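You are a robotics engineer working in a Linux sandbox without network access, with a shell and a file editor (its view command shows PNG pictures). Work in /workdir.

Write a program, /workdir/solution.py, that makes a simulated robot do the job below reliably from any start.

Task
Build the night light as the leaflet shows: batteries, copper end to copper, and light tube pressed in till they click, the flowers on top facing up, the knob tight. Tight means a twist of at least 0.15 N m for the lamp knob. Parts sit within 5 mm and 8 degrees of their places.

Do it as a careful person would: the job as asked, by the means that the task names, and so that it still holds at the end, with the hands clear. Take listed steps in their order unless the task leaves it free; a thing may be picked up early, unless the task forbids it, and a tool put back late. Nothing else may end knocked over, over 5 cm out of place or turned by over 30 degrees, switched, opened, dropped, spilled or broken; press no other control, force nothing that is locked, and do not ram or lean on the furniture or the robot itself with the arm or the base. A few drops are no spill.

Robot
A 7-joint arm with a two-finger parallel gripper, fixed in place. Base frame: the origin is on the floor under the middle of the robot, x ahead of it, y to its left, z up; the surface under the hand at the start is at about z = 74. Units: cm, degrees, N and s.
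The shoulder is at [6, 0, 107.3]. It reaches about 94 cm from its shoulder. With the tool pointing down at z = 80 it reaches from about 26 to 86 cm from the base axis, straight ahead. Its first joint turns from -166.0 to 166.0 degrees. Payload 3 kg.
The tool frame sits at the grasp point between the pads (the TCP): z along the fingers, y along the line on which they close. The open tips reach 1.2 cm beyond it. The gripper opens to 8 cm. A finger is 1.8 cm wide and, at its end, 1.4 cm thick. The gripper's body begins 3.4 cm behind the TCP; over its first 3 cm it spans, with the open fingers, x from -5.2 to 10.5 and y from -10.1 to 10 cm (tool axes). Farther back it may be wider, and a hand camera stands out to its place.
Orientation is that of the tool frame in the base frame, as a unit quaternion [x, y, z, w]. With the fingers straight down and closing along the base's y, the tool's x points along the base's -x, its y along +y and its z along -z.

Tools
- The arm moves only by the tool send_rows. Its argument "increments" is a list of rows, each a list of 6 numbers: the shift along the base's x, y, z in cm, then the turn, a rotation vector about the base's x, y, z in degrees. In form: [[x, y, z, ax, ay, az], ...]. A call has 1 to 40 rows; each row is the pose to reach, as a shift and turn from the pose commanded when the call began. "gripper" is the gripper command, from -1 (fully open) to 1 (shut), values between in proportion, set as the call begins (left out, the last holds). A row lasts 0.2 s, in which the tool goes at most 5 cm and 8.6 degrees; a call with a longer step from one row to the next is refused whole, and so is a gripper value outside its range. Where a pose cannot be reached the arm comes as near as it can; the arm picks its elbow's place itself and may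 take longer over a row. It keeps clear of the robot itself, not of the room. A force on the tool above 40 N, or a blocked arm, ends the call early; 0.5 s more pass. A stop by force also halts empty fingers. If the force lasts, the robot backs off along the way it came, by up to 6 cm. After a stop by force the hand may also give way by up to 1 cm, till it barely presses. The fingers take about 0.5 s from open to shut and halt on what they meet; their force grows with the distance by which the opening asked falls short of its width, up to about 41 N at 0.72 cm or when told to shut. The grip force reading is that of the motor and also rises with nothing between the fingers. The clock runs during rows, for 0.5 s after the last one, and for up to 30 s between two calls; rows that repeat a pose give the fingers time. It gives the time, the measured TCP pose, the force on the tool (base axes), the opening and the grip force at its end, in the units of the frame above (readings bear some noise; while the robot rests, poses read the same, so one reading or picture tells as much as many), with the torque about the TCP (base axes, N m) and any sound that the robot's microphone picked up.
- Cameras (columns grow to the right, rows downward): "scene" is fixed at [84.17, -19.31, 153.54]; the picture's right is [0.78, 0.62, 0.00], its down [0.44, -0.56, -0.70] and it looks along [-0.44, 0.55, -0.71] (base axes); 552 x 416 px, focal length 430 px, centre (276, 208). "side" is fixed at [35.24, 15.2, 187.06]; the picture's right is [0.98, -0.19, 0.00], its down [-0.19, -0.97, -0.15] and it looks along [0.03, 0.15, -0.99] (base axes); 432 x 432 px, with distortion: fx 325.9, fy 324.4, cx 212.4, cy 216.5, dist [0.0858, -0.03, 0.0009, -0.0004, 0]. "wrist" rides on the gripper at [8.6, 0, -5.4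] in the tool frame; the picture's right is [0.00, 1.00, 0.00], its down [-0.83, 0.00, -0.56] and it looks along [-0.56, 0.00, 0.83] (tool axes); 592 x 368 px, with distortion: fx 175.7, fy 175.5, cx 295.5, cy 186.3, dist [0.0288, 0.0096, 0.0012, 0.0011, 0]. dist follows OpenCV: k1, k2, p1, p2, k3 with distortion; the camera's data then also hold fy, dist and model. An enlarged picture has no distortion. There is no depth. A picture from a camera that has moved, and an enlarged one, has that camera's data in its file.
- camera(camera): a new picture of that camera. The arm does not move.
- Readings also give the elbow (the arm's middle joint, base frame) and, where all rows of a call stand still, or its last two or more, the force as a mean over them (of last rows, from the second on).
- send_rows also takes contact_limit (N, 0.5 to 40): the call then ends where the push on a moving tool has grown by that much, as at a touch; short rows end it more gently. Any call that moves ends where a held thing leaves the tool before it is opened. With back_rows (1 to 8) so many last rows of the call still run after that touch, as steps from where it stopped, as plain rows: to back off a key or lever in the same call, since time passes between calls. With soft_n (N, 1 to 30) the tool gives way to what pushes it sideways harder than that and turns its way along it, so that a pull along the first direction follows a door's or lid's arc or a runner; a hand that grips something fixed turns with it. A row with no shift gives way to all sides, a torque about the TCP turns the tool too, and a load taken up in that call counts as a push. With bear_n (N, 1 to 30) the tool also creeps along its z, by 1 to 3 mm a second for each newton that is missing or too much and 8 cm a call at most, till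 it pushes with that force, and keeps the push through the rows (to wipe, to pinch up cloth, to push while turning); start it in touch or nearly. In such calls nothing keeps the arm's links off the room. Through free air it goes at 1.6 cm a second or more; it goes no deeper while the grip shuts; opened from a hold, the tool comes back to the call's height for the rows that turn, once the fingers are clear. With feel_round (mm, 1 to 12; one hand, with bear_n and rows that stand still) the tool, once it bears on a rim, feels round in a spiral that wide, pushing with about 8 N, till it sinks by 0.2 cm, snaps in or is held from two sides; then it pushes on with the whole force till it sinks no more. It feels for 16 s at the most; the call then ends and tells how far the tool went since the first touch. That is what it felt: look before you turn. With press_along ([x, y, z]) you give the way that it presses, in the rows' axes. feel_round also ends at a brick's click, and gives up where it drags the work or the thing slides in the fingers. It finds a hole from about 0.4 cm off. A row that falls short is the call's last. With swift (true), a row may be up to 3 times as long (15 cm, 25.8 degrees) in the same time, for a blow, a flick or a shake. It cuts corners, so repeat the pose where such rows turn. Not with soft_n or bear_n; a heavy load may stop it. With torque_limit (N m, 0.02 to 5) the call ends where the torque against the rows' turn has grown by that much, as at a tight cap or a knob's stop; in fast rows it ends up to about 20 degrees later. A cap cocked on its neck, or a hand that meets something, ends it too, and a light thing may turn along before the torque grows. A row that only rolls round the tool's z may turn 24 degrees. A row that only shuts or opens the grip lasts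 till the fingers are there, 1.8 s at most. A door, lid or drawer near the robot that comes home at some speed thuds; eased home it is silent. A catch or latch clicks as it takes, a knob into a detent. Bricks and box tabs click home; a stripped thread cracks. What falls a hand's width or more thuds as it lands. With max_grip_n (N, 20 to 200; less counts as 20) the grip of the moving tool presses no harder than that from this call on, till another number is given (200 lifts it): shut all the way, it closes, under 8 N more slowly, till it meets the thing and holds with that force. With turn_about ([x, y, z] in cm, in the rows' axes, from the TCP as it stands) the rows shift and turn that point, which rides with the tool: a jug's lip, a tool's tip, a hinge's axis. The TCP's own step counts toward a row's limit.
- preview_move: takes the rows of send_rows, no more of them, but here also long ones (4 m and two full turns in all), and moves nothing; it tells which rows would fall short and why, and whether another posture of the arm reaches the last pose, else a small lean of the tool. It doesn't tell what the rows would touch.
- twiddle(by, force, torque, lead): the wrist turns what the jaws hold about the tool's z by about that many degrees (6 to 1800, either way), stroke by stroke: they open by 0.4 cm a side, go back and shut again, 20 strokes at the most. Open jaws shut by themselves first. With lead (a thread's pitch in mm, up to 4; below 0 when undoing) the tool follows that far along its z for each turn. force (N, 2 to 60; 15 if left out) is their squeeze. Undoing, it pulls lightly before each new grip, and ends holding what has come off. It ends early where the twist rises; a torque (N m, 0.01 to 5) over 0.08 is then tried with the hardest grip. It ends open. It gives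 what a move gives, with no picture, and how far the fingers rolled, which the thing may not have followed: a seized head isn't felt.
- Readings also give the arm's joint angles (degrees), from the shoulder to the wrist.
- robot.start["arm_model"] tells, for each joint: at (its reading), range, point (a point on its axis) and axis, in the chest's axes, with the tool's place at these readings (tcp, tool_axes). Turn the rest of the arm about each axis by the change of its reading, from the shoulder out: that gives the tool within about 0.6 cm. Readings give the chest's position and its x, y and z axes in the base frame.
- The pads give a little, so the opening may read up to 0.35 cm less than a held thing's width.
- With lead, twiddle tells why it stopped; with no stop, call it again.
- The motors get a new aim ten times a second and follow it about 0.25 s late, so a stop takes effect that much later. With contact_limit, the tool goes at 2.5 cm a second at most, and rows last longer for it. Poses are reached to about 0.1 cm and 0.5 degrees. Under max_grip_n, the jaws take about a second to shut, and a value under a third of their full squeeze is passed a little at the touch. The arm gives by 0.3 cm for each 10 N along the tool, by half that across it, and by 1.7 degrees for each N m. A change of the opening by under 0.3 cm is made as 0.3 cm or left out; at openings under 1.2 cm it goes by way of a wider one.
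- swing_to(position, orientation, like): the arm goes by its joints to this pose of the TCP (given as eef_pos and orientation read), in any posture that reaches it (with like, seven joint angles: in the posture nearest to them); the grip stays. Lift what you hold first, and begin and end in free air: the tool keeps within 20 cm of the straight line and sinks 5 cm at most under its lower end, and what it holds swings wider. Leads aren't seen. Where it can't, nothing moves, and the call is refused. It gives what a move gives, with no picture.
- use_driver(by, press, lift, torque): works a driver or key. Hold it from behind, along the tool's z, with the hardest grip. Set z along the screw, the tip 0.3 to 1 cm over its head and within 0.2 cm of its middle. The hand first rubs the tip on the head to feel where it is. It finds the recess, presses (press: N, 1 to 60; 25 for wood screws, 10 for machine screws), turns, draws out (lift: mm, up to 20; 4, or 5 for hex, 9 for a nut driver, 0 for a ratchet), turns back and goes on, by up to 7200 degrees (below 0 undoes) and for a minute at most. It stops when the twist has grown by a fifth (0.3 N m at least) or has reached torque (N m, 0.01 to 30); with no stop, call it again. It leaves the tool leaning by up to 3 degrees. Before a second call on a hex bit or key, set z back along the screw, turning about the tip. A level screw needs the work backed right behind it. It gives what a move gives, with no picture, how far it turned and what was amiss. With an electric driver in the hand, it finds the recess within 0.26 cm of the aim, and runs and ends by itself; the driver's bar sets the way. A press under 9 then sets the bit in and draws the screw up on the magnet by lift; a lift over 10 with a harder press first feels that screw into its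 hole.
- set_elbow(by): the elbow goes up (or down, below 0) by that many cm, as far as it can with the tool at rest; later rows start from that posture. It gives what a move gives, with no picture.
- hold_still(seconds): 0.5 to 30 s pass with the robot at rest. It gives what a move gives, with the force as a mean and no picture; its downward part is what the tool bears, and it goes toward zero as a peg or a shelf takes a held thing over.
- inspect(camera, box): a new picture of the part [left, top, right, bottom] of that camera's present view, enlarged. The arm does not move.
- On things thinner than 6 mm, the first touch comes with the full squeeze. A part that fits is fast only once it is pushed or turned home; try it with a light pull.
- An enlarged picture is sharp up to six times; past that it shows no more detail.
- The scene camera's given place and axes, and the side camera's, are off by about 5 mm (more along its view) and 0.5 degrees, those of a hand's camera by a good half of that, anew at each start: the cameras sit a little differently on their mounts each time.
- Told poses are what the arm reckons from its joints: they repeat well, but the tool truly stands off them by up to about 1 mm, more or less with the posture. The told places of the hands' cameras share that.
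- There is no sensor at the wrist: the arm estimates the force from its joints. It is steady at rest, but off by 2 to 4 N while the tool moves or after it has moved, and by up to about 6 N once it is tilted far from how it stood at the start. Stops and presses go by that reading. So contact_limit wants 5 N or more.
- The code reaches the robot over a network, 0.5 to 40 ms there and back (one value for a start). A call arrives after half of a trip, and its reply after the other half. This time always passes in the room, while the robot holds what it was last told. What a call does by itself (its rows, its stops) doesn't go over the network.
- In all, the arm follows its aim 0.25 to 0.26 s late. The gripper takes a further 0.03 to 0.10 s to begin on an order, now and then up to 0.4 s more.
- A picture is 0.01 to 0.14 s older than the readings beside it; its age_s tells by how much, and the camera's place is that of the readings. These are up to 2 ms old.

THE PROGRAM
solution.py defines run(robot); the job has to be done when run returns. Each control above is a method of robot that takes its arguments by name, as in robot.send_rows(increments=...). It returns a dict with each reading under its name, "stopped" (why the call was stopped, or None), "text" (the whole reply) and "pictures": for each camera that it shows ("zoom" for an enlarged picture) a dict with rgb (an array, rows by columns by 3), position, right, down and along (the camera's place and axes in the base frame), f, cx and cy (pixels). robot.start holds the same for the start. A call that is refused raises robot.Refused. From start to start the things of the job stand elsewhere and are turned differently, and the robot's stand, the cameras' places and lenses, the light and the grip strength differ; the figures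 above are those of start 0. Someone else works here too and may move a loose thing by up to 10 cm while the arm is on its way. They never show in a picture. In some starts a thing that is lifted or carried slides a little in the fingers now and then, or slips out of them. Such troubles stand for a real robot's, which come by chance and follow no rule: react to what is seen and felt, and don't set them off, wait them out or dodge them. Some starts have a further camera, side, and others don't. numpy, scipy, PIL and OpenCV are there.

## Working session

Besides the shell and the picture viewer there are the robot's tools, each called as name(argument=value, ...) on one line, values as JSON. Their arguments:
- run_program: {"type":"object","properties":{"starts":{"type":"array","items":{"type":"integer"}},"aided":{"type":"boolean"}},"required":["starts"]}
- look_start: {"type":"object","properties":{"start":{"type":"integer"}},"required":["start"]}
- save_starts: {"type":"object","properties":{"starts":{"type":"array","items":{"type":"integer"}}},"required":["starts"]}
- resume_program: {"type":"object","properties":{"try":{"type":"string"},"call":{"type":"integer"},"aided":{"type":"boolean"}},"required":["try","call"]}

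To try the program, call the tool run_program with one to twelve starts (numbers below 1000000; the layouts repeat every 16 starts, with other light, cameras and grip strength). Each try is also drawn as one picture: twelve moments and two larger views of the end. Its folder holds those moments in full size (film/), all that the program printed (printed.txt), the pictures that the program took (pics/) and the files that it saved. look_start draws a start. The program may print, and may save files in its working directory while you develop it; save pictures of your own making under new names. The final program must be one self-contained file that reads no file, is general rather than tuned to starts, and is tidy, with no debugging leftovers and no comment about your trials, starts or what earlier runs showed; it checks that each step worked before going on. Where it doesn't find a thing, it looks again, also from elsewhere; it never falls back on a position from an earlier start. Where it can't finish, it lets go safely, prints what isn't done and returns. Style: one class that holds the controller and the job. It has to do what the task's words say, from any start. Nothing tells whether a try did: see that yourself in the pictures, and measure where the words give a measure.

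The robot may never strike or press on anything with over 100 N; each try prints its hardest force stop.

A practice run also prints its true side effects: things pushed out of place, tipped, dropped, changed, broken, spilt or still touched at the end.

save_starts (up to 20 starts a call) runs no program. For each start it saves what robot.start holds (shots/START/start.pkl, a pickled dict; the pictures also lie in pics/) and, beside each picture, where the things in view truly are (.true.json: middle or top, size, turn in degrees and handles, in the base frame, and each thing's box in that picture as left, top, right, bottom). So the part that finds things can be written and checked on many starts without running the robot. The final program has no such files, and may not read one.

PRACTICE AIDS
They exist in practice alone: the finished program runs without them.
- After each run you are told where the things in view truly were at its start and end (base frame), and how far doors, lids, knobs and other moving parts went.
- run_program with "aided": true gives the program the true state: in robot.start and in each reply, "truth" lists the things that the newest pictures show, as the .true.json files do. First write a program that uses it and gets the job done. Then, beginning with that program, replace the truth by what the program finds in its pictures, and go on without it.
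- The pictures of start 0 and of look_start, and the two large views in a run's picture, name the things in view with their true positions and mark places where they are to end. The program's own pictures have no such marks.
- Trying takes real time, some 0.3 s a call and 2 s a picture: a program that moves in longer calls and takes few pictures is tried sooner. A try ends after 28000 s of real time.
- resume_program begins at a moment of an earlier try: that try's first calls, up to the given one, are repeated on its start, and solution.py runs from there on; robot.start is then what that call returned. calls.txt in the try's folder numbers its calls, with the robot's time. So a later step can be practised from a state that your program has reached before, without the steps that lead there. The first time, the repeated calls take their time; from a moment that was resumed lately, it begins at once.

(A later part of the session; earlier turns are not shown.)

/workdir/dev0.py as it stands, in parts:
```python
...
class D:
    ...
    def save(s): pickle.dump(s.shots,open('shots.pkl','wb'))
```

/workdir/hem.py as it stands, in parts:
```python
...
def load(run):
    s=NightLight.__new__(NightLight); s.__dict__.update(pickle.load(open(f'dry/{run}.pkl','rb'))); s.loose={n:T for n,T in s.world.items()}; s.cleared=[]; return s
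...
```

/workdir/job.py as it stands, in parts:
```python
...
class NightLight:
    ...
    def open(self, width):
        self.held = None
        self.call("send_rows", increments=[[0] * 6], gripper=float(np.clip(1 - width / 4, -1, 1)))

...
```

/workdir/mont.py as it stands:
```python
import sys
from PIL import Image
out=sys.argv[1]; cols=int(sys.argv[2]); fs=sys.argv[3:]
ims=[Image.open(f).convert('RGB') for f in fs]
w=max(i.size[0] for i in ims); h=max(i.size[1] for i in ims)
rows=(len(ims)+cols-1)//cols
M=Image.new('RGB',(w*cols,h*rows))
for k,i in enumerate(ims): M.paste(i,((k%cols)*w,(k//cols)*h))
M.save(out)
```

run_program(starts=[168,169,170,171,172,173,174,175,176,177,178,179])

```text
start 168: the program ran to its end; ended at 854 s after 518 calls; force stops 0; side effects: none; picture: runs/045_start168/film.png
truly, at the start (base frame, cm): lamp foot middle [39.6, 50.5, 76.7], turned -83.0 degrees; battery cover middle [16.6, 84.6, 76.7], turned -169.0 degrees; red ring middle [41.2, 18.8, 75.7], turned -59.0 degrees; mirror disc middle [53.3, 9.9, 81.2], turned -50.0 degrees; orange ring middle [77.8, 44.8, 74.9], turned 64.0 degrees; mirror disc middle [57.6, 13.5, 81.2], turned -50.0 degrees; yellow ring middle [44.8, 14.7, 75.7], turned -140.0 degrees; mirror disc middle [61.8, 17.1, 81.2], turned -50.0 degrees; green ring middle [53.0, 22.8, 75.7], turned 151.0 degrees; mirror disc middle [66.1, 20.8, 81.2], turned -50.0 degrees; blue ring middle [45.8, 21.2, 75.7], turned -17.0 degrees; violet flower disc middle [70.4, 24.4, 81.2], turned -50.0 degrees; fibre washer middle [14.5, 66.6, 75.9], turned -47.0 degrees; lamp battery middle [27.2, 64.3, 75.5], turned 153.0 degrees; lamp battery middle [9.2, 74.1, 75.5], turned 19.0 degrees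; light tube middle [22.8, 60.0, 81.3], turned -47.0 degrees
truly, at the end (base frame, cm): lamp foot middle [39.6, 50.5, 76.7], turned -83.0 degrees; battery cover middle [39.6, 50.5, 77.5], turned 159.0 degrees; red ring middle [39.6, 50.6, 80.7], turned 9.0 degrees; mirror disc middle [39.6, 50.5, 81.7], turned 15.0 degrees; orange ring middle [39.6, 50.5, 82.6], turned 31.0 degrees; mirror disc middle [39.6, 50.5, 83.6], turned 20.0 degrees; yellow ring middle [39.6, 50.5, 84.5], turned -113.0 degrees; mirror disc middle [39.6, 50.5, 85.5], turned 21.0 degrees; green ring middle [39.6, 50.5, 86.5], turned -117.0 degrees; mirror disc middle [39.6, 50.5, 87.4], turned 22.0 degrees; blue ring middle [39.6, 50.5, 88.4], turned 8.0 degrees; violet flower disc middle [39.6, 50.5, 89.3], turned 115.0 degrees; fibre washer middle [39.6, 50.5, 89.5], turned -57.0 degrees; lamp battery middle [40.0, 47.3, 76.6], turned -83.0 degrees; lamp battery middle [39.2, 53.8, 76.6], turned -83.0 degrees; light tube middle [39.6, 50.5, 84.6], turned -59.0 degrees
The night light is built.

start 169: the program ran to its end; ended at 1025 s after 591 calls; force stops 0; side effects: none; picture: runs/045_start169/film.png
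truly, at the start (base frame, cm): lamp foot middle [47.1, 66.0, 76.7], turned -144.0 degrees; battery cover middle [25.7, 80.2, 76.7], turned 57.0 degrees; red ring middle [46.3, 33.4, 75.4], turned 9.0 degrees; mirror disc middle [61.9, 21.0, 81.2], turned -46.0 degrees; orange ring middle [66.8, 50.4, 75.7], turned 55.0 degrees; mirror disc middle [66.0, 24.9, 81.2], turned -46.0 degrees; yellow ring middle [53.7, 19.9, 74.9], turned -86.0 degrees; mirror disc middle [70.0, 28.8, 81.2], turned -46.0 degrees; green ring middle [85.6, 35.6, 75.7], turned -11.0 degrees; mirror disc middle [74.1, 32.6, 81.2], turned -46.0 degrees; blue ring middle [66.0, 38.1, 75.7], turned 35.0 degrees; violet flower disc middle [78.1, 36.5, 81.2], turned -46.0 degrees; fibre washer middle [12.3, 77.1, 75.9], turned -51.0 degrees; lamp battery middle [0.5, 77.0, 75.5], turned 174.0 degrees; lamp battery middle [9.9, 82.9, 75.5], turned 115.0 degrees; light tube middle [20.2, 69.9, 81.3], turned -51.0 degrees
truly, at the end (base frame, cm): lamp foot middle [47.1, 66.0, 76.7], turned -144.0 degrees; battery cover middle [47.1, 66.0, 77.5], turned 32.0 degrees; red ring middle [47.1, 66.1, 80.7], turned -73.0 degrees; mirror disc middle [47.1, 66.0, 81.7], turned 15.0 degrees; orange ring middle [47.2, 66.0, 82.6], turned 75.0 degrees; mirror disc middle [47.1, 66.0, 83.6], turned 18.0 degrees; yellow ring middle [47.2, 66.0, 84.5], turned -68.0 degrees; mirror disc middle [47.1, 66.0, 85.5], turned 31.0 degrees; green ring middle [47.2, 66.0, 86.5], turned 55.0 degrees; mirror disc middle [47.1, 66.0, 87.4], turned 28.0 degrees; blue ring middle [47.2, 66.1, 88.4], turned -15.0 degrees; violet flower disc middle [47.1, 66.0, 89.3], turned 123.0 degrees; fibre washer middle [47.2, 66.1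, 89.5], turned -66.0 degrees; lamp battery middle [49.8, 68.0, 76.6], turned -143.0 degrees; lamp battery middle [44.5, 64.1, 76.6], turned -143.0 degrees; light tube middle [47.1, 66.0, 84.6], turned -65.0 degrees
The night light is built.

start 170: the program ran to its end; ended at 1002 s after 590 calls; force stops 0; side effects: none; picture: runs/045_start170/film.png
truly, at the start (base frame, cm): lamp foot middle [41.4, 46.6, 76.7], turned -160.0 degrees; battery cover middle [11.3, 82.3, 76.7], turned -147.0 degrees; red ring middle [80.9, 21.7, 75.7], turned 134.0 degrees; mirror disc middle [58.6, 7.0, 81.2], turned -45.0 degrees; orange ring middle [61.9, 45.6, 74.9], turned 37.0 degrees; mirror disc middle [62.6, 10.9, 81.2], turned -45.0 degrees; yellow ring middle [52.6, 15.2, 75.7], turned 80.0 degrees; mirror disc middle [66.6, 14.9, 81.2], turned -45.0 degrees; green ring middle [59.7, 1.3, 75.7], turned -13.0 degrees; mirror disc middle [70.5, 18.8, 81.2], turned -45.0 degrees; blue ring middle [47.0, 20.5, 75.7], turned 147.0 degrees; violet flower disc middle [74.5, 22.8, 81.2], turned -45.0 degrees; fibre washer middle [12.9, 67.5, 75.9], turned -50.0 degrees; lamp battery middle [4.9, 65.0, 75.5], turned -134.0 degrees; lamp battery middle [27.4, 60.3, 75.3], turned 34.0 degrees; light tube middle [20.8, 60.4, 81.3], turned -50.0 degrees
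truly, at the end (base frame, cm): lamp foot middle [41.4, 46.7, 76.7], turned -160.0 degrees; battery cover middle [41.4, 46.7, 77.5], turned 174.0 degrees; red ring middle [41.4, 46.6, 80.7], turned 29.0 degrees; mirror disc middle [41.3, 46.7, 81.7], turned 9.0 degrees; orange ring middle [41.4, 46.6, 82.6], turned 53.0 degrees; mirror disc middle [41.3, 46.6, 83.6], turned 27.0 degrees; yellow ring middle [41.3, 46.6, 84.5], turned 140.0 degrees; mirror disc middle [41.3, 46.6, 85.5], turned 26.0 degrees; green ring middle [41.4, 46.6, 86.5], turned -19.0 degrees; mirror disc middle [41.4, 46.6, 87.4], turned 22.0 degrees; blue ring middle [41.4, 46.6, 88.4], turned 166.0 degrees; violet flower disc middle [41.4, 46.6, 89.3], turned 119.0 degrees; fibre washer middle [41.4, 46.6, 89.5], turned -71.0 degrees; lamp battery middle [44.5, 47.8, 76.6], turned -161.0 degrees; lamp battery middle [38.3, 45.6, 76.6], turned -160.0 degrees; light tube middle [41.4, 46.7, 84.6], turned -70.0 degrees
first battery: it does not go into its place
The night light is built.

start 171: the program ran to its end; ended at 829 s after 501 calls; force stops 0; side effects: none; picture: runs/045_start171/film.png
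truly, at the start (base frame, cm): lamp foot middle [48.8, 42.1, 76.7], turned 141.0 degrees; battery cover middle [10.8, 79.9, 76.7], turned 35.0 degrees; red ring middle [54.8, 24.4, 75.7], turned -152.0 degrees; mirror disc middle [56.7, 10.7, 81.2], turned -45.0 degrees; orange ring middle [82.4, 44.0, 74.9], turned 4.0 degrees; mirror disc middle [60.6, 14.7, 81.2], turned -45.0 degrees; yellow ring middle [43.8, 22.3, 75.7], turned 179.0 degrees; mirror disc middle [64.6, 18.7, 81.2], turned -45.0 degrees; green ring middle [57.2, 29.3, 75.7], turned 163.0 degrees; mirror disc middle [68.5, 22.7, 81.2], turned -45.0 degrees; blue ring middle [49.7, 18.1, 75.7], turned 48.0 degrees; violet flower disc middle [72.5, 26.7, 81.2], turned -45.0 degrees; fibre washer middle [13.7, 64.7, 75.9], turned -38.0 degrees; lamp battery middle [15.8, 50.1, 75.5], turned -116.0 degrees; lamp battery middle [30.2, 63.3, 75.5], turned 106.0 degrees; light tube middle [22.9, 59.4, 81.3], turned -38.0 degrees
truly, at the end (base frame, cm): lamp foot middle [48.8, 42.1, 76.7], turned 141.0 degrees; battery cover middle [48.8, 42.1, 77.5], turned -14.0 degrees; red ring middle [48.9, 42.1, 80.7], turned -65.0 degrees; mirror disc middle [48.8, 42.1, 81.7], turned 11.0 degrees; orange ring middle [48.8, 42.1, 82.6], turned 3.0 degrees; mirror disc middle [48.8, 42.1, 83.6], turned 12.0 degrees; yellow ring middle [48.8, 42.1, 84.5], turned -172.0 degrees; mirror disc middle [48.8, 42.1, 85.5], turned 12.0 degrees; green ring middle [48.8, 42.1, 86.5], turned 70.0 degrees; mirror disc middle [48.8, 42.1, 87.4], turned 12.0 degrees; blue ring middle [48.8, 42.1, 88.4], turned 90.0 degrees; violet flower disc middle [48.9, 42.1, 89.3], turned 107.0 degrees; fibre washer middle [48.9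, 42.1, 89.5], turned -68.0 degrees; lamp battery middle [51.4, 40.0, 76.6], turned 141.0 degrees; lamp battery middle [46.3, 44.2, 76.6], turned 141.0 degrees; light tube middle [48.8, 42.1, 84.6], turned -67.0 degrees
The night light is built.

start 172: the program ran to its end; ended at 864 s after 514 calls; force stops 0; side effects: none; picture: runs/045_start172/film.png
truly, at the start (base frame, cm): lamp foot middle [43.7, 59.1, 76.7], turned 97.0 degrees; battery cover middle [26.3, 79.0, 76.7], turned 137.0 degrees; red ring middle [65.4, 11.7, 75.7], turned -128.0 degrees; mirror disc middle [66.0, 15.9, 81.2], turned -52.0 degrees; orange ring middle [65.0, 49.3, 74.9], turned 45.0 degrees; mirror disc middle [70.4, 19.3, 81.2], turned -52.0 degrees; yellow ring middle [53.7, 25.2, 75.7], turned 157.0 degrees; mirror disc middle [74.8, 22.8, 81.2], turned -52.0 degrees; green ring middle [65.8, 29.4, 75.7], turned 14.0 degrees; mirror disc middle [79.2, 26.3, 81.2], turned -52.0 degrees; blue ring middle [57.2, 32.4, 75.7], turned 82.0 degrees; violet flower disc middle [83.6, 29.8, 81.2], turned -52.0 degrees; fibre washer middle [17.0, 73.1, 75.9], turned -44.0 degrees; lamp battery middle [13.5, 62.3, 75.5], turned 0.0 degrees; lamp battery middle [4.2, 75.2, 75.5], turned -109.0 degrees; light tube middle [25.6, 66.9, 81.3], turned -44.0 degrees
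truly, at the end (base frame, cm): lamp foot middle [43.7, 59.2, 76.7], turned 97.0 degrees; battery cover middle [43.7, 59.2, 77.5], turned 144.0 degrees; red ring middle [43.7, 59.1, 80.7], turned -111.0 degrees; mirror disc middle [43.7, 59.1, 81.7], turned 26.0 degrees; orange ring middle [43.7, 59.2, 82.6], turned 67.0 degrees; mirror disc middle [43.7, 59.1, 83.6], turned 34.0 degrees; yellow ring middle [43.7, 59.1, 84.5], turned -176.0 degrees; mirror disc middle [43.7, 59.1, 85.5], turned 31.0 degrees; green ring middle [43.7, 59.1, 86.5], turned 80.0 degrees; mirror disc middle [43.7, 59.1, 87.4], turned 28.0 degrees; blue ring middle [43.7, 59.2, 88.4], turned 104.0 degrees; violet flower disc middle [43.7, 59.1, 89.3], turned 112.0 degrees; fibre washer middle [43.7, 59.2, 89.5], turned -65.0 degrees; lamp battery middle [44.1, 55.9, 76.6], turned 97.0 degrees; lamp battery middle [43.3, 62.4, 76.6], turned 98.0 degrees; light tube middle [43.7, 59.2, 84.6], turned -58.0 degrees
The night light is built.

start 173: the program ran to its end; ended at 955 s after 570 calls; force stops 0; side effects: none; picture: runs/045_start173/film.png
truly, at the start (base frame, cm): lamp foot middle [55.9, 51.5, 76.7], turned -147.0 degrees; battery cover middle [20.6, 81.1, 76.7], turned 63.0 degrees; red ring middle [64.4, 5.6, 75.4], turned 81.0 degrees; mirror disc middle [65.6, 11.6, 81.2], turned -47.0 degrees; orange ring middle [71.7, 41.5, 75.7], turned 136.0 degrees; mirror disc middle [69.7, 15.4, 81.2], turned -47.0 degrees; yellow ring middle [62.7, 29.6, 75.7], turned -50.0 degrees; mirror disc middle [73.8, 19.2, 81.2], turned -47.0 degrees; green ring middle [57.9, 19.3, 75.7], turned -149.0 degrees; mirror disc middle [77.9, 23.1, 81.2], turned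 -47.0 degrees; blue ring middle [59.4, 12.6, 75.7], turned -160.0 degrees; violet flower disc middle [82.0, 26.9, 81.2], turned -47.0 degrees; fibre washer middle [20.5, 66.6, 75.9], turned -52.0 degrees; lamp battery middle [24.9, 63.3, 75.5], turned 44.0 degrees; lamp battery middle [11.4, 70.0, 75.5], turned 60.0 degrees; light tube middle [28.2, 59.3, 81.3], turned -52.0 degrees
truly, at the end (base frame, cm): lamp foot middle [55.9, 51.5, 76.7], turned -146.0 degrees; battery cover middle [56.0, 51.6, 77.5], turned 27.0 degrees; red ring middle [56.0, 51.5, 80.7], turned 86.0 degrees; mirror disc middle [55.9, 51.5, 81.7], turned 1.0 degrees; orange ring middle [56.0, 51.5, 82.6], turned 157.0 degrees; mirror disc middle [56.0, 51.5, 83.6], turned 20.0 degrees; yellow ring middle [56.0, 51.5, 84.5], turned -16.0 degrees; mirror disc middle [56.0, 51.5, 85.5], turned 17.0 degrees; green ring middle [56.0, 51.5, 86.5], turned -82.0 degrees; mirror disc middle [56.0, 51.5, 87.4], turned 17.0 degrees; blue ring middle [56.0, 51.5, 88.4], turned 98.0 degrees; violet flower disc middle [56.0, 51.5, 89.3], turned 89.0 degrees; fibre washer middle [56.0, 51.5, 89.5], turned -79.0 degrees; lamp battery middle [53.2, 49.7, 76.6], turned -148.0 degrees; lamp battery middle [58.7, 53.4, 76.6], turned -146.0 degrees; light tube middle [55.9, 51.5, 84.6], turned -79.0 degrees
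first battery: it cannot be placed as it is held
blue ring: it slipped out of the fingers
blue ring: it cannot be placed as it is held
The night light is built.

start 174: the program ran to its end; ended at 782 s after 493 calls; force stops 0; side effects: none; picture: runs/045_start174/film.png
truly, at the start (base frame, cm): lamp foot middle [66.2, -9.6, 76.7], turned 46.0 degrees; battery cover middle [60.5, 37.3, 76.6], turned -101.0 degrees; red ring middle [41.9, -30.0, 75.4], turned -21.0 degrees; mirror disc middle [46.4, -41.0, 81.2], turned -91.0 degrees; orange ring middle [78.6, -26.5, 74.9], turned 138.0 degrees; mirror disc middle [52.0, -41.1, 81.2], turned -91.0 degrees; yellow ring middle [47.5, -53.1, 74.9], turned -124.0 degrees; mirror disc middle [57.6, -41.3, 81.2], turned -91.0 degrees; green ring middle [51.4, -29.2, 75.7], turned -148.0 degrees; mirror disc middle [63.2, -41.4, 81.2], turned -91.0 degrees; blue ring middle [56.0, -24.4, 75.7], turned 96.0 degrees; violet flower disc middle [68.8, -41.5, 81.2], turned -91.0 degrees; fibre washer middle [52.5, 24.3, 75.9], turned -89.0 degrees; lamp battery middle [42.7, 30.5, 75.5], turned 79.0 degrees; lamp battery middle [63.1, 15.3, 75.5], turned 133.0 degrees; light tube middle [54.1, 13.8, 81.3], turned -89.0 degrees
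truly, at the end (base frame, cm): lamp foot middle [66.1, -9.6, 76.7], turned 46.0 degrees; battery cover middle [66.1, -9.6, 77.5], turned -134.0 degrees; red ring middle [66.1, -9.6, 80.7], turned -31.0 degrees; mirror disc middle [66.1, -9.6, 81.7], turned -46.0 degrees; orange ring middle [66.1, -9.6, 82.6], turned 114.0 degrees; mirror disc middle [66.1, -9.6, 83.6], turned -47.0 degrees; yellow ring middle [66.1, -9.6, 84.5], turned -100.0 degrees; mirror disc middle [66.1, -9.6, 85.5], turned -43.0 degrees; green ring middle [66.1, -9.6, 86.5], turned -147.0 degrees; mirror disc middle [66.1, -9.6, 87.4], turned -44.0 degrees; blue ring middle [66.1, -9.6, 88.4], turned 64.0 degrees; violet flower disc middle [66.1, -9.6, 89.3], turned 53.0 degrees; fibre washer middle [66.1, -9.6, 89.5], turned -134.0 degrees; lamp battery middle [68.4, -7.2, 76.6], turned 47.0 degrees; light tube middle [66.1, -9.6, 84.6], turned -103.0 degrees; lamp knob middle [66.1, -9.6, 90.6], turned -64.0 degrees
The night light is built.

start 175: the program ran to its end; ended at 804 s after 493 calls; force stops 0; side effects: none; picture: runs/045_start175/film.png
truly, at the start (base frame, cm): lamp foot middle [51.1, 52.4, 76.7], turned -55.0 degrees; battery cover middle [14.9, 76.8, 76.7], turned -15.0 degrees; red ring middle [58.3, 18.5, 75.7], turned -148.0 degrees; mirror disc middle [67.1, 6.5, 81.2], turned -45.0 degrees; orange ring middle [74.8, 38.5, 75.7], turned 147.0 degrees; mirror disc middle [71.1, 10.4, 81.2], turned -45.0 degrees; yellow ring middle [61.6, 15.1, 75.7], turned -127.0 degrees; mirror disc middle [75.1, 14.4, 81.2], turned -45.0 degrees; green ring middle [67.4, 22.7, 75.7], turned 32.0 degrees; mirror disc middle [79.1, 18.3, 81.2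], turned -45.0 degrees; blue ring middle [65.4, 18.2, 75.7], turned -35.0 degrees; violet flower disc middle [83.1, 22.2, 81.2], turned -45.0 degrees; fibre washer middle [17.8, 63.9, 75.9], turned -48.0 degrees; lamp battery middle [19.0, 54.0, 75.5], turned 89.0 degrees; lamp battery middle [32.4, 65.9, 75.5], turned 41.0 degrees; light tube middle [26.0, 57.1, 81.3], turned -48.0 degrees
truly, at the end (base frame, cm): lamp foot middle [51.1, 52.4, 76.7], turned -55.0 degrees; battery cover middle [51.1, 52.4, 77.5], turned -51.0 degrees; red ring middle [51.1, 52.4, 80.7], turned -59.0 degrees; mirror disc middle [51.1, 52.4, 81.7], turned 20.0 degrees; orange ring middle [51.1, 52.4, 82.6], turned 155.0 degrees; mirror disc middle [51.1, 52.4, 83.6], turned 20.0 degrees; yellow ring middle [51.1, 52.4, 84.5], turned -79.0 degrees; mirror disc middle [51.1, 52.4, 85.5], turned 18.0 degrees; green ring middle [51.1, 52.4, 86.5], turned 43.0 degrees; mirror disc middle [51.1, 52.4, 87.4], turned 16.0 degrees; blue ring middle [51.1, 52.4, 88.4], turned 41.0 degrees; violet flower disc middle [51.1, 52.4, 89.3], turned 100.0 degrees; fibre washer middle [51.1, 52.4, 89.5], turned -74.0 degrees; lamp battery middle [53.0, 49.7, 76.6], turned -55.0 degrees; lamp battery middle [49.2, 55.1, 76.6], turned -55.0 degrees; light tube middle [51.1, 52.4, 84.6], turned -74.0 degrees
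The night light is built.

start 176: the program ran to its end; ended at 797 s after 504 calls; force stops 0; side effects: none; picture: runs/045_start176/film.png
truly, at the start (base frame, cm): lamp foot middle [46.0, 50.6, 76.7], turned -118.0 degrees; battery cover middle [27.0, 64.3, 76.7], turned 143.0 degrees; red ring middle [55.2, 15.3, 75.7], turned 160.0 degrees; mirror disc middle [64.7, 10.0, 81.2], turned -44.0 degrees; orange ring middle [59.4, 42.2, 74.9], turned 59.0 degrees; mirror disc middle [68.6, 14.1, 81.2], turned -44.0 degrees; yellow ring middle [60.2, 7.7, 75.4], turned 100.0 degrees; mirror disc middle [72.5, 18.1, 81.2], turned -44.0 degrees; green ring middle [62.7, 31.6, 75.7], turned 0.0 degrees; mirror disc middle [76.4, 22.1, 81.2], turned -44.0 degrees; blue ring middle [57.6, 20.6, 75.7], turned 24.0 degrees; violet flower disc middle [80.3, 26.2, 81.2], turned -44.0 degrees; fibre washer middle [10.5, 64.2, 75.9], turned -49.0 degrees; lamp battery middle [3.9, 63.1, 75.5], turned -20.0 degrees; lamp battery middle [7.4, 69.3, 75.5], turned -89.0 degrees; light tube middle [18.6, 57.3, 81.3], turned -49.0 degrees
truly, at the end (base frame, cm): lamp foot middle [46.0, 50.6, 76.7], turned -118.0 degrees; battery cover middle [46.0, 50.5, 77.5], turned 134.0 degrees; red ring middle [46.0, 50.6, 80.7], turned -178.0 degrees; mirror disc middle [45.9, 50.6, 81.7], turned 27.0 degrees; orange ring middle [45.9, 50.6, 82.6], turned 100.0 degrees; mirror disc middle [46.0, 50.6, 83.6], turned 24.0 degrees; yellow ring middle [46.0, 50.6, 84.5], turned 102.0 degrees; mirror disc middle [46.0, 50.6, 85.5], turned 13.0 degrees; green ring middle [46.0, 50.6, 86.5], turned 37.0 degrees; mirror disc middle [46.0, 50.6, 87.4], turned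 24.0 degrees; blue ring middle [46.0, 50.6, 88.4], turned 58.0 degrees; violet flower disc middle [46.0, 50.6, 89.3], turned 108.0 degrees; fibre washer middle [46.0, 50.5, 89.5], turned -51.0 degrees; lamp battery middle [44.4, 47.7, 76.6], turned -119.0 degrees; lamp battery middle [47.6, 53.5, 76.6], turned -118.0 degrees; light tube middle [46.0, 50.6, 84.6], turned -67.0 degrees
The night light is built.

start 177: the program ran to its end; ended at 883 s after 527 calls; force stops 0; side effects: none; picture: runs/045_start177/film.png
truly, at the start (base frame, cm): lamp foot middle [54.9, 55.3, 76.7], turned -71.0 degrees; battery cover middle [8.1, 77.9, 76.7], turned 46.0 degrees; red ring middle [62.4, 35.0, 75.4], turned 120.0 degrees; mirror disc middle [69.0, 12.8, 81.2], turned -41.0 degrees; orange ring middle [69.2, 53.1, 74.9], turned -43.0 degrees; mirror disc middle [72.6, 17.0, 81.2], turned -41.0 degrees; yellow ring middle [65.4, 23.3, 75.7], turned 92.0 degrees; mirror disc middle [76.3, 21.3, 81.2], turned -41.0 degrees; green ring middle [70.7, 30.8, 75.7], turned 116.0 degrees; mirror disc middle [79.9, 25.5, 81.2], turned -41.0 degrees; blue ring middle [66.8, 38.5, 75.7], turned 75.0 degrees; violet flower disc middle [83.5, 29.8, 81.2], turned -41.0 degrees; fibre washer middle [17.6, 71.7, 75.9], turned -41.0 degrees; lamp battery middle [34.4, 72.6, 75.5], turned -56.0 degrees; lamp battery middle [25.0, 74.5, 75.5], turned -20.0 degrees; light tube middle [26.5, 65.9, 81.3], turned -41.0 degrees
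truly, at the end (base frame, cm): lamp foot middle [54.9, 55.3, 76.7], turned -71.0 degrees; battery cover middle [54.9, 55.2, 77.5], turned 56.0 degrees; red ring middle [54.9, 55.2, 80.7], turned 30.0 degrees; mirror disc middle [54.9, 55.3, 81.7], turned 16.0 degrees; orange ring middle [54.9, 55.2, 82.6], turned -3.0 degrees; mirror disc middle [54.9, 55.2, 83.6], turned 12.0 degrees; yellow ring middle [54.9, 55.3, 84.5], turned 165.0 degrees; mirror disc middle [55.0, 55.3, 85.5], turned 13.0 degrees; green ring middle [54.9, 55.3, 86.5], turned 135.0 degrees; mirror disc middle [54.9, 55.3, 87.4], turned 12.0 degrees; blue ring middle [54.9, 55.3, 88.4], turned 88.0 degrees; violet flower disc middle [54.9, 55.3, 89.3], turned 82.0 degrees; fibre washer middle [54.9, 55.3, 89.5], turned -67.0 degrees; lamp battery middle [56.0, 52.2, 76.6], turned -70.0 degrees; lamp battery middle [53.9, 58.4, 76.7], turned -71.0 degrees; light tube middle [54.9, 55.3, 84.6], turned -62.0 degrees
first battery: it cannot be placed as it is held
The night light is built.

start 178: the program ran to its end; ended at 826 s after 502 calls; force stops 0; side effects: none; picture: runs/045_start178/film.png
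truly, at the start (base frame, cm): lamp foot middle [43.3, 59.1, 76.7], turned 43.0 degrees; battery cover middle [19.0, 82.6, 76.7], turned 156.0 degrees; red ring middle [61.7, 37.1, 75.7], turned 8.0 degrees; mirror disc middle [62.2, 13.2, 81.2], turned -45.0 degrees; orange ring middle [65.9, 45.0, 75.4], turned -83.0 degrees; mirror disc middle [66.1, 17.2, 81.2], turned -45.0 degrees; yellow ring middle [45.9, 23.0, 75.4], turned 153.0 degrees; mirror disc middle [70.0, 21.1, 81.2], turned -45.0 degrees; green ring middle [53.2, 19.0, 75.7], turned -95.0 degrees; mirror disc middle [74.0, 25.1, 81.2], turned -45.0 degrees; blue ring middle [64.3, 30.8, 75.7], turned 50.0 degrees; violet flower disc middle [77.9, 29.1, 81.2], turned -45.0 degrees; fibre washer middle [17.0, 66.6, 75.9], turned -47.0 degrees; lamp battery middle [26.1, 73.7, 75.5], turned 161.0 degrees; lamp battery middle [31.2, 68.9, 75.5], turned 121.0 degrees; light tube middle [25.3, 60.0, 81.3], turned -47.0 degrees
truly, at the end (base frame, cm): lamp foot middle [43.3, 59.2, 76.7], turned 43.0 degrees; battery cover middle [43.3, 59.1, 77.5], turned 138.0 degrees; red ring middle [43.3, 59.2, 80.7], turned 96.0 degrees; mirror disc middle [43.3, 59.2, 81.7], turned 27.0 degrees; orange ring middle [43.3, 59.1, 82.6], turned -144.0 degrees; mirror disc middle [43.3, 59.2, 83.6], turned 27.0 degrees; yellow ring middle [43.3, 59.1, 84.5], turned 9.0 degrees; mirror disc middle [43.3, 59.1, 85.5], turned 23.0 degrees; green ring middle [43.3, 59.1, 86.5], turned -49.0 degrees; mirror disc middle [43.3, 59.1, 87.4], turned 26.0 degrees; blue ring middle [43.3, 59.1, 88.4], turned 113.0 degrees; violet flower disc middle [43.3, 59.1, 89.3], turned 120.0 degrees; fibre washer middle [43.3,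 59.1, 89.5], turned -53.0 degrees; lamp battery middle [45.7, 61.4, 76.6], turned 42.0 degrees; lamp battery middle [40.9, 56.9, 76.7], turned 43.0 degrees; light tube middle [43.3, 59.2, 84.6], turned -65.0 degrees
The night light is built.

start 179: the program ran to its end; ended at 861 s after 521 calls; force stops 0; side effects: none; picture: runs/045_start179/film.png
truly, at the start (base frame, cm): lamp foot middle [49.2, 37.4, 76.7], turned 54.0 degrees; battery cover middle [13.3, 73.6, 76.7], turned 29.0 degrees; red ring middle [50.2, 7.3, 75.7], turned -168.0 degrees; mirror disc middle [57.5, 0.9, 81.2], turned -45.0 degrees; orange ring middle [76.4, 25.9, 74.9], turned -54.0 degrees; mirror disc middle [61.5, 4.8, 81.2], turned -45.0 degrees; yellow ring middle [42.8, 11.3, 75.7], turned 105.0 degrees; mirror disc middle [65.5, 8.7, 81.2], turned -45.0 degrees; green ring middle [51.9, 18.7, 75.7], turned 99.0 degrees; mirror disc middle [69.4, 12.7, 81.2], turned -45.0 degrees; blue ring middle [56.3, -3.2, 75.7], turned 43.0 degrees; violet flower disc middle [73.4, 16.6, 81.2], turned -45.0 degrees; fibre washer middle [12.0, 60.7, 75.9], turned -46.0 degrees; lamp battery middle [12.4, 44.0, 75.5], turned 119.0 degrees; lamp battery middle [25.5, 56.3, 75.5], turned 91.0 degrees; light tube middle [20.3, 54.2, 81.3], turned -46.0 degrees
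truly, at the end (base frame, cm): lamp foot middle [49.1, 37.4, 76.7], turned 54.0 degrees; battery cover middle [49.2, 37.4, 77.5], turned 4.0 degrees; red ring middle [49.1, 37.4, 80.7], turned -141.0 degrees; mirror disc middle [49.1, 37.4, 81.7], turned 5.0 degrees; orange ring middle [49.2, 37.4, 82.6], turned 138.0 degrees; mirror disc middle [49.1, 37.4, 83.6], turned 5.0 degrees; yellow ring middle [49.1, 37.4, 84.5], turned 133.0 degrees; mirror disc middle [49.1, 37.4, 85.5], turned 7.0 degrees; green ring middle [49.1, 37.4, 86.5], turned 124.0 degrees; mirror disc middle [49.1, 37.4, 87.4], turned 7.0 degrees; blue ring middle [49.2, 37.4, 88.4], turned 43.0 degrees; violet flower disc middle [49.2, 37.4, 89.3], turned 101.0 degrees; fibre washer middle [49.1, 37.4, 89.5], turned -71.0 degrees; lamp battery middle [47.2, 34.7, 76.6], turned 54.0 degrees; light tube middle [49.1, 37.4, 84.6], turned -72.0 degrees; lamp knob middle [49.1, 37.4, 90.6], turned 57.0 degrees
mirror disc 2: it does not show clearly in the fingers
The night light is built.
```

```bash
cd /workdir; sed -n 30,135p runs/045_start170/calls.txt | awk '{printf "%s:%s%s ", $1, substr($4,1,4), "@" int($2)}'; echo; ls runs/045_start170/pics/*.png | sed 's/.*\///' | head -70 | tr '\n' ' '
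```

```text
30:insp@24 31:swin@29 32:came@29 33:insp@29 34:insp@30 35:insp@31 36:insp@31 37:insp@31 38:insp@32 39:insp@33 40:swin@36 41:came@36 42:swin@39 43:came@39 44:swin@42 45:swin@44 46:came@44 47:swin@48 48:came@48 49:swin@50 50:came@50 51:swin@52 52:came@52 53:swin@57 54:swin@59 55:came@59 56:insp@60 57:send@62 58:swin@65 59:insp@65 60:send@67 61:send@69 62:insp@69 63:send@70 64:send@71 65:send@73 66:send@74 67:send@75 68:swin@81 69:insp@81 70:insp@83 71:send@84 72:send@85 73:send@87 74:send@89 75:send@91 76:send@93 77:send@93 78:send@95 79:send@95 80:insp@95 81:insp@96 82:send@97 83:send@98 84:send@100 85:send@101 86:send@103 87:send@105 88:send@106 89:send@107 90:send@108 91:insp@108 92:insp@108 93:send@109 94:send@110 95:send@111 96:send@113 97:send@115 98:send@117 99:send@118 100:send@119 101:send@121 102:send@123 103:send@123 104:send@125 105:swin@127 106:came@127 107:swin@131 108:send@132 109:send@133 110:send@135 111:send@137 112:send@138 113:send@139 114:swin@144 115:swin@145 116:insp@145 117:send@147 118:send@148 119:insp@148 120:send@149 121:send@150 122:send@152 123:send@153 124:send@154 125:swin@160 126:insp@160 127:insp@161 128:send@162 129:send@163 130:send@165 131:send@166 132:send@168 133:send@170 134:send@171 135:send@172 
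000_scene.png 000_side.png 000_wrist.png 003_wrist.png 004_wrist.png 005_zoom.png 007_wrist.png 008_zoom.png 011_wrist.png 013_wrist.png 016_zoom.png 018_wrist.png 019_zoom.png 020_zoom.png 021_zoom.png 022_zoom.png 023_zoom.png 025_zoom.png 026_zoom.png 027_zoom.png 028_zoom.png 029_zoom.png 030_zoom.png 031_zoom.png 032_zoom.png 034_zoom.png 037_wrist.png 038_zoom.png 039_zoom.png 040_zoom.png 041_zoom.png 042_zoom.png 043_zoom.png 044_zoom.png 047_wrist.png 049_wrist.png 053_wrist.png 056_wrist.png 058_wrist.png 060_wrist.png 064_wrist.png 065_zoom.png 069_zoom.png 073_zoom.png 082_zoom.png 083_zoom.png 095_zoom.png 096_zoom.png 108_zoom.png 109_zoom.png 126_wrist.png 138_zoom.png 142_zoom.png 150_zoom.png 151_zoom.png 161_zoom.png 178_zoom.png 181_zoom.png 190_zoom.png 191_zoom.png 201_zoom.png 218_zoom.png 221_zoom.png 229_zoom.png 230_zoom.png 243_zoom.png 246_zoom.png 250_zoom.png 258_zoom.png 259_zoom.png 
```

```bash
cd /workdir && p=runs/045_start170/pics; python3 mont.py a.png 3 $p/065_zoom.png $p/069_zoom.png $p/073_zoom.png $p/082_zoom.png $p/083_zoom.png $p/095_zoom.png $p/096_zoom.png $p/108_zoom.png $p/150_zoom.png && python3 -c "
from PIL import Image
im=Image.open('a.png'); print(im.size); im.thumbnail((1700,1700)); im.save('a.png')"
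```

```text
(1776, 1119)
```

View /workdir/a.png

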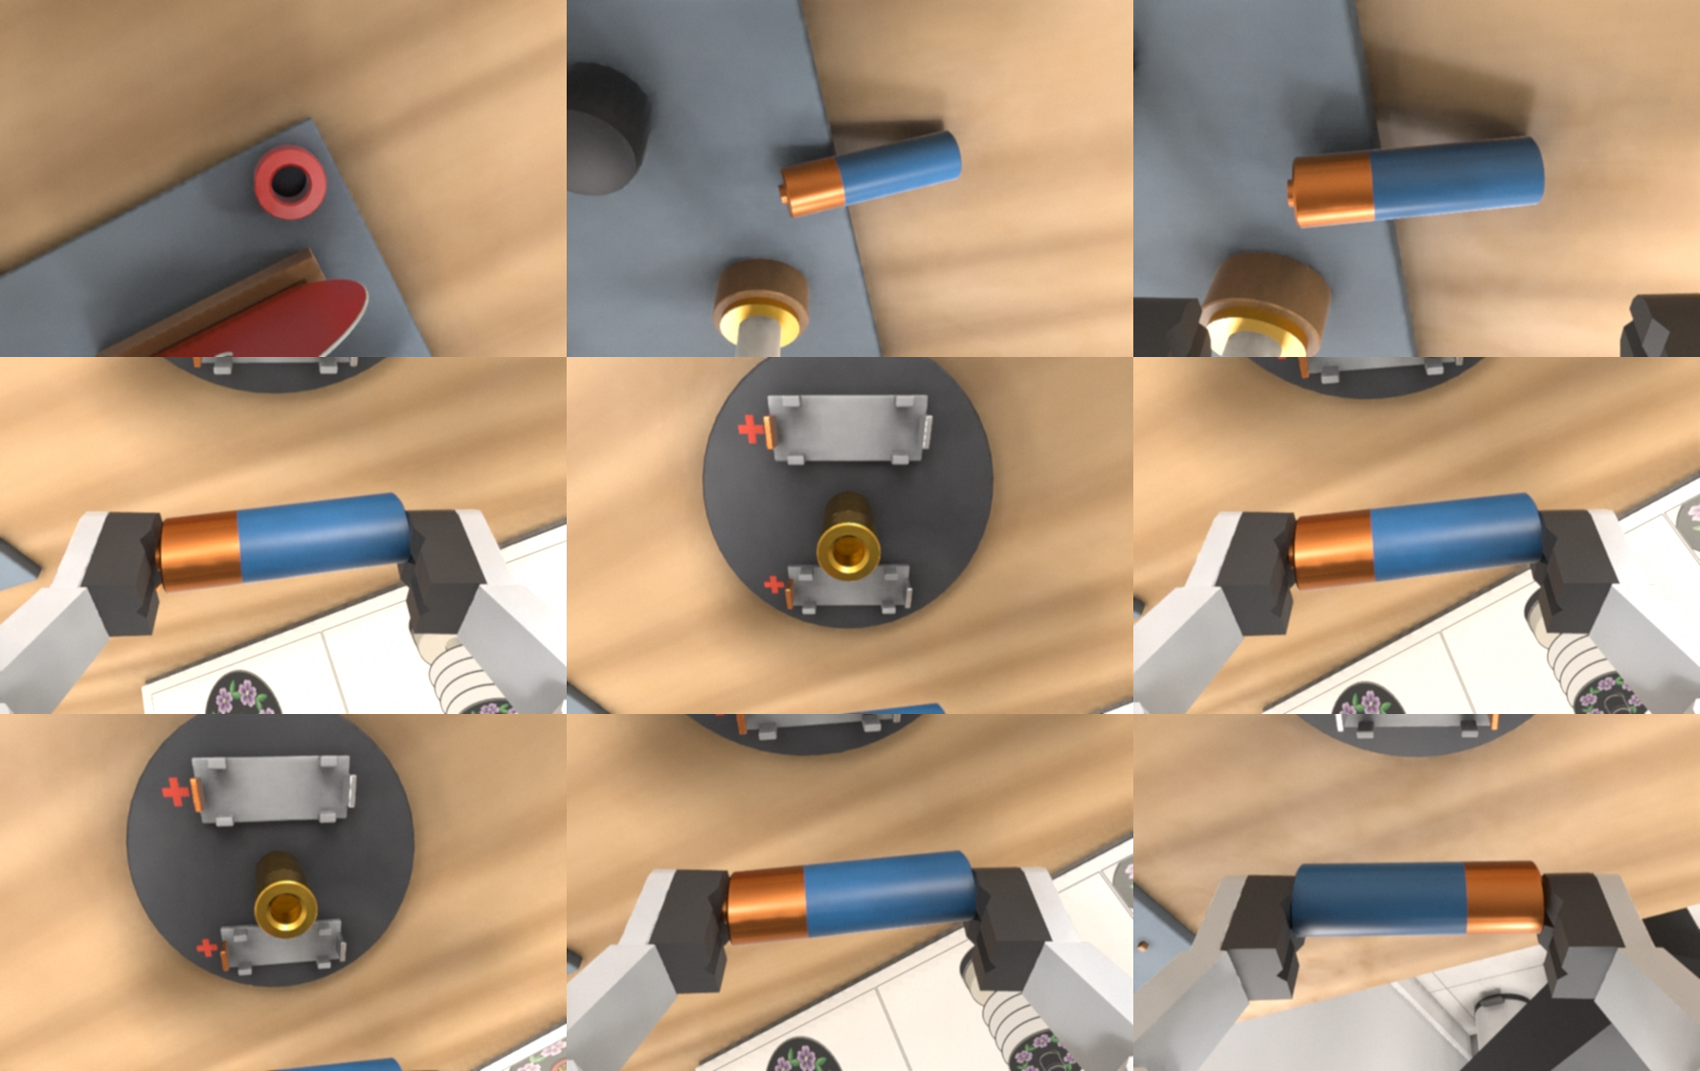

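```bash
cd /workdir && sed -n 215,320p runs/045_start179/calls.txt | awk '{printf "%s:%s%s ", $1, substr($4,1,2), "@" int($2)}'; echo; ls runs/045_start179/pics/*.png | sed 's/.*\///' | awk -F_ '$1>230 && $1<380' | tr '\n' ' '; python3 - <<'E'
import json,glob
for p in sorted(glob.glob('/workdir/runs/045_start179/pics/*.json')):
    n=int(p.split('/')[-1][:3])
    if 230<n<380:
        d=json.load(open(p)); print(n,[round(x) for x in d['position']],end='; ')
E
```

```text
215:se@305 216:se@308 217:se@309 218:se@310 219:se@312 220:in@312 221:se@314 222:sw@317 223:sw@319 224:sw@320 225:in@320 226:se@323 227:se@324 228:in@324 229:se@325 230:se@327 231:se@328 232:se@330 233:se@330 234:sw@333 235:sw@338 236:in@338 237:in@338 238:se@339 239:se@340 240:se@342 241:se@344 242:se@345 243:se@347 244:se@350 245:se@351 246:se@352 247:in@352 248:se@354 249:sw@357 250:in@357 251:se@359 252:se@360 253:se@360 254:in@360 255:se@361 256:se@364 257:se@365 258:se@366 259:se@367 260:sw@372 261:sw@373 262:in@373 263:in@373 264:in@373 265:se@374 266:in@374 267:in@374 268:in@375 269:se@375 270:in@375 271:in@376 272:sw@378 273:sw@382 274:se@383 275:se@383 276:se@385 277:se@387 278:se@389 279:se@391 280:se@394 281:se@395 282:se@396 283:se@398 284:sw@399 285:in@399 286:se@401 287:se@402 288:in@402 289:se@403 290:se@405 291:se@406 292:se@408 293:se@409 294:sw@414 295:sw@415 296:in@415 297:in@415 298:in@415 299:se@416 300:se@417 301:se@419 302:se@421 303:se@423 304:se@425 305:se@427 306:se@428 307:se@430 308:se@432 309:in@432 310:se@434 311:sw@437 312:in@437 313:se@440 314:se@441 315:in@441 316:se@442 317:se@444 318:se@445 319:se@446 320:se@447 
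238_zoom.png 239_zoom.png 240_zoom.png 252_zoom.png 257_zoom.png 261_zoom.png 269_zoom.png 270_zoom.png 281_zoom.png 284_zoom.png 289_zoom.png 297_zoom.png 298_zoom.png 299_zoom.png 301_zoom.png 302_zoom.png 303_zoom.png 305_zoom.png 306_zoom.png 321_zoom.png 325_zoom.png 333_zoom.png 334_zoom.png 335_zoom.png 347_zoom.png 350_zoom.png 353_zoom.png 362_zoom.png 363_zoom.png 373_zoom.png 376_zoom.png 379_zoom.png 238 [41, 27, 95]; 239 [41, 27, 95]; 240 [41, 27, 95]; 252 [42, 23, 95]; 257 [84, 30, 90]; 261 [84, 30, 84]; 269 [43, 31, 102]; 270 [43, 31, 102]; 281 [43, 31, 101]; 284 [49, 4, 96]; 289 [56, 11, 95]; 297 [41, 27, 95]; 298 [41, 27, 95]; 299 [41, 27, 95]; 301 [42, 26, 96]; 302 [42, 26, 96]; 303 [42, 26, 96]; 305 [41, 26, 97]; 306 [41, 26, 97]; 321 [49, 4, 97]; 325 [56, 11, 95]; 333 [41, 27, 95]; 334 [41, 27, 95]; 335 [41, 27, 95]; 347 [42, 23, 95]; 350 [34, 10, 91]; 353 [34, 9, 85]; 362 [43, 31, 102]; 363 [43, 31, 102]; 373 [43, 31, 100]; 376 [53, 8, 96]; 379 [60, 15, 95]; 
```

```bash
cd /workdir && p=runs/045_start179/pics; python3 mont.py a.png 3 $p/297_zoom.png $p/298_zoom.png $p/299_zoom.png $p/301_zoom.png $p/302_zoom.png $p/303_zoom.png $p/305_zoom.png $p/306_zoom.png $p/321_zoom.png $p/333_zoom.png $p/334_zoom.png $p/335_zoom.png && python3 -c "
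from PIL import Image
im=Image.open('a.png'); print(im.size); im.thumbnail((1500,1500)); im.save('a.png')"; grep -n "def rim_overshoot" -A32 job.py; grep -n "def rim_tangent" -A12 job.py
```

```text
(1776, 1492)
621:def rim_overshoot(view, tool, end, out):
622-    """How far beyond end the thin line of an edge-on rim runs, or None.
623-
624-    Before its end the line has two edges and nothing crosses it; at the end an edge crosses it, and its own stop.
625-    """
626-    def edges(axis, by, contrast):
627-        change = np.linalg.norm(np.roll(strip, by, axis) - np.roll(strip, -by, axis), axis=2) ** 3
628-        return change / (change + contrast ** 3)
629-
630-    def traced(image, rows, bends):
631-        return np.array([np.roll(image, (row, bend), (0, 1)) for row, bend in zip(rows, bends)])
632-
633-    along, across = np.arange(-3.5, 2.4, 0.025), np.arange(-0.48, 0.48, 0.02)
634-    strip = sample(view.lab, project(view, carry(tool, end + along[:, None, None] * out + across[:, None] * Y)))
635-    left, right, crossing = np.roll(edges(1, 1, 6), 3, 1), np.roll(edges(1, 1, 6), -3, 1), edges(0, 2, 8)
636-    line = np.minimum(left, right) / 2 + (left + right) / 4
637-    eye, rows = carry(inv(tool), view.pose[:3, 3]), np.arange(3, 60)
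638-    nearer = np.sqrt(12 * 0.025 * rows)
639-    bends = np.round(eye[1] * nearer / (norm(end - eye) - nearer) / 0.02).astype(int)
640-    before, after = traced(line, rows, bends), traced(line, range(-8, -2), [0] * 6)
641-    worth = (before.mean(0) + before[:7].mean(0)) / 2 * (1 - after.mean(0)) * crossing
642-    worth = (worth * (1 - 0.6 * traced(crossing, rows[2:], bends[2:]).max(0)))[50:-10, 19:30].max(1)
643-    best = (worth * (1 + 0.6 * np.exp(-(along[50:-10] / 0.3) ** 2))).argmax()
644-    return along[50 + best] if worth[best] > 0.15 else None
645-
646-
647-# ---------------------------------------------------------------- the arm
648-
649-def arm_of(start):
650-    model = start["arm_model"]
651-    chest = pose(np.transpose(start["chest axes"]), start["chest position"])
652-    axes = Rotation.from_matrix(np.transpose(model["tool_axes"])).as_matrix()
653-    return SimpleNamespace(at=np.array(model["at"]), range=np.array(model["range"]),
614:def rim_tangent(centre, side):
615-    """Where the hand's camera sees a held disc's rim end, and the rim's outward normal there (tool frame)."""
616-    way = (centre - MOUNT[:3, 3]) * (1, 0, 1)
617-    out = turn(Y, side * (90 + np.degrees(np.arcsin(6 / norm(way))))) @ unit(way)
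618-    return centre + 6 * out, out
619-
620-
621-def rim_overshoot(view, tool, end, out):
622-    """How far beyond end the thin line of an edge-on rim runs, or None.
623-
624-    Before its end the line has two edges and nothing crosses it; at the end an edge crosses it, and its own stop.
625-    """
626-    def edges(axis, by, contrast):
```

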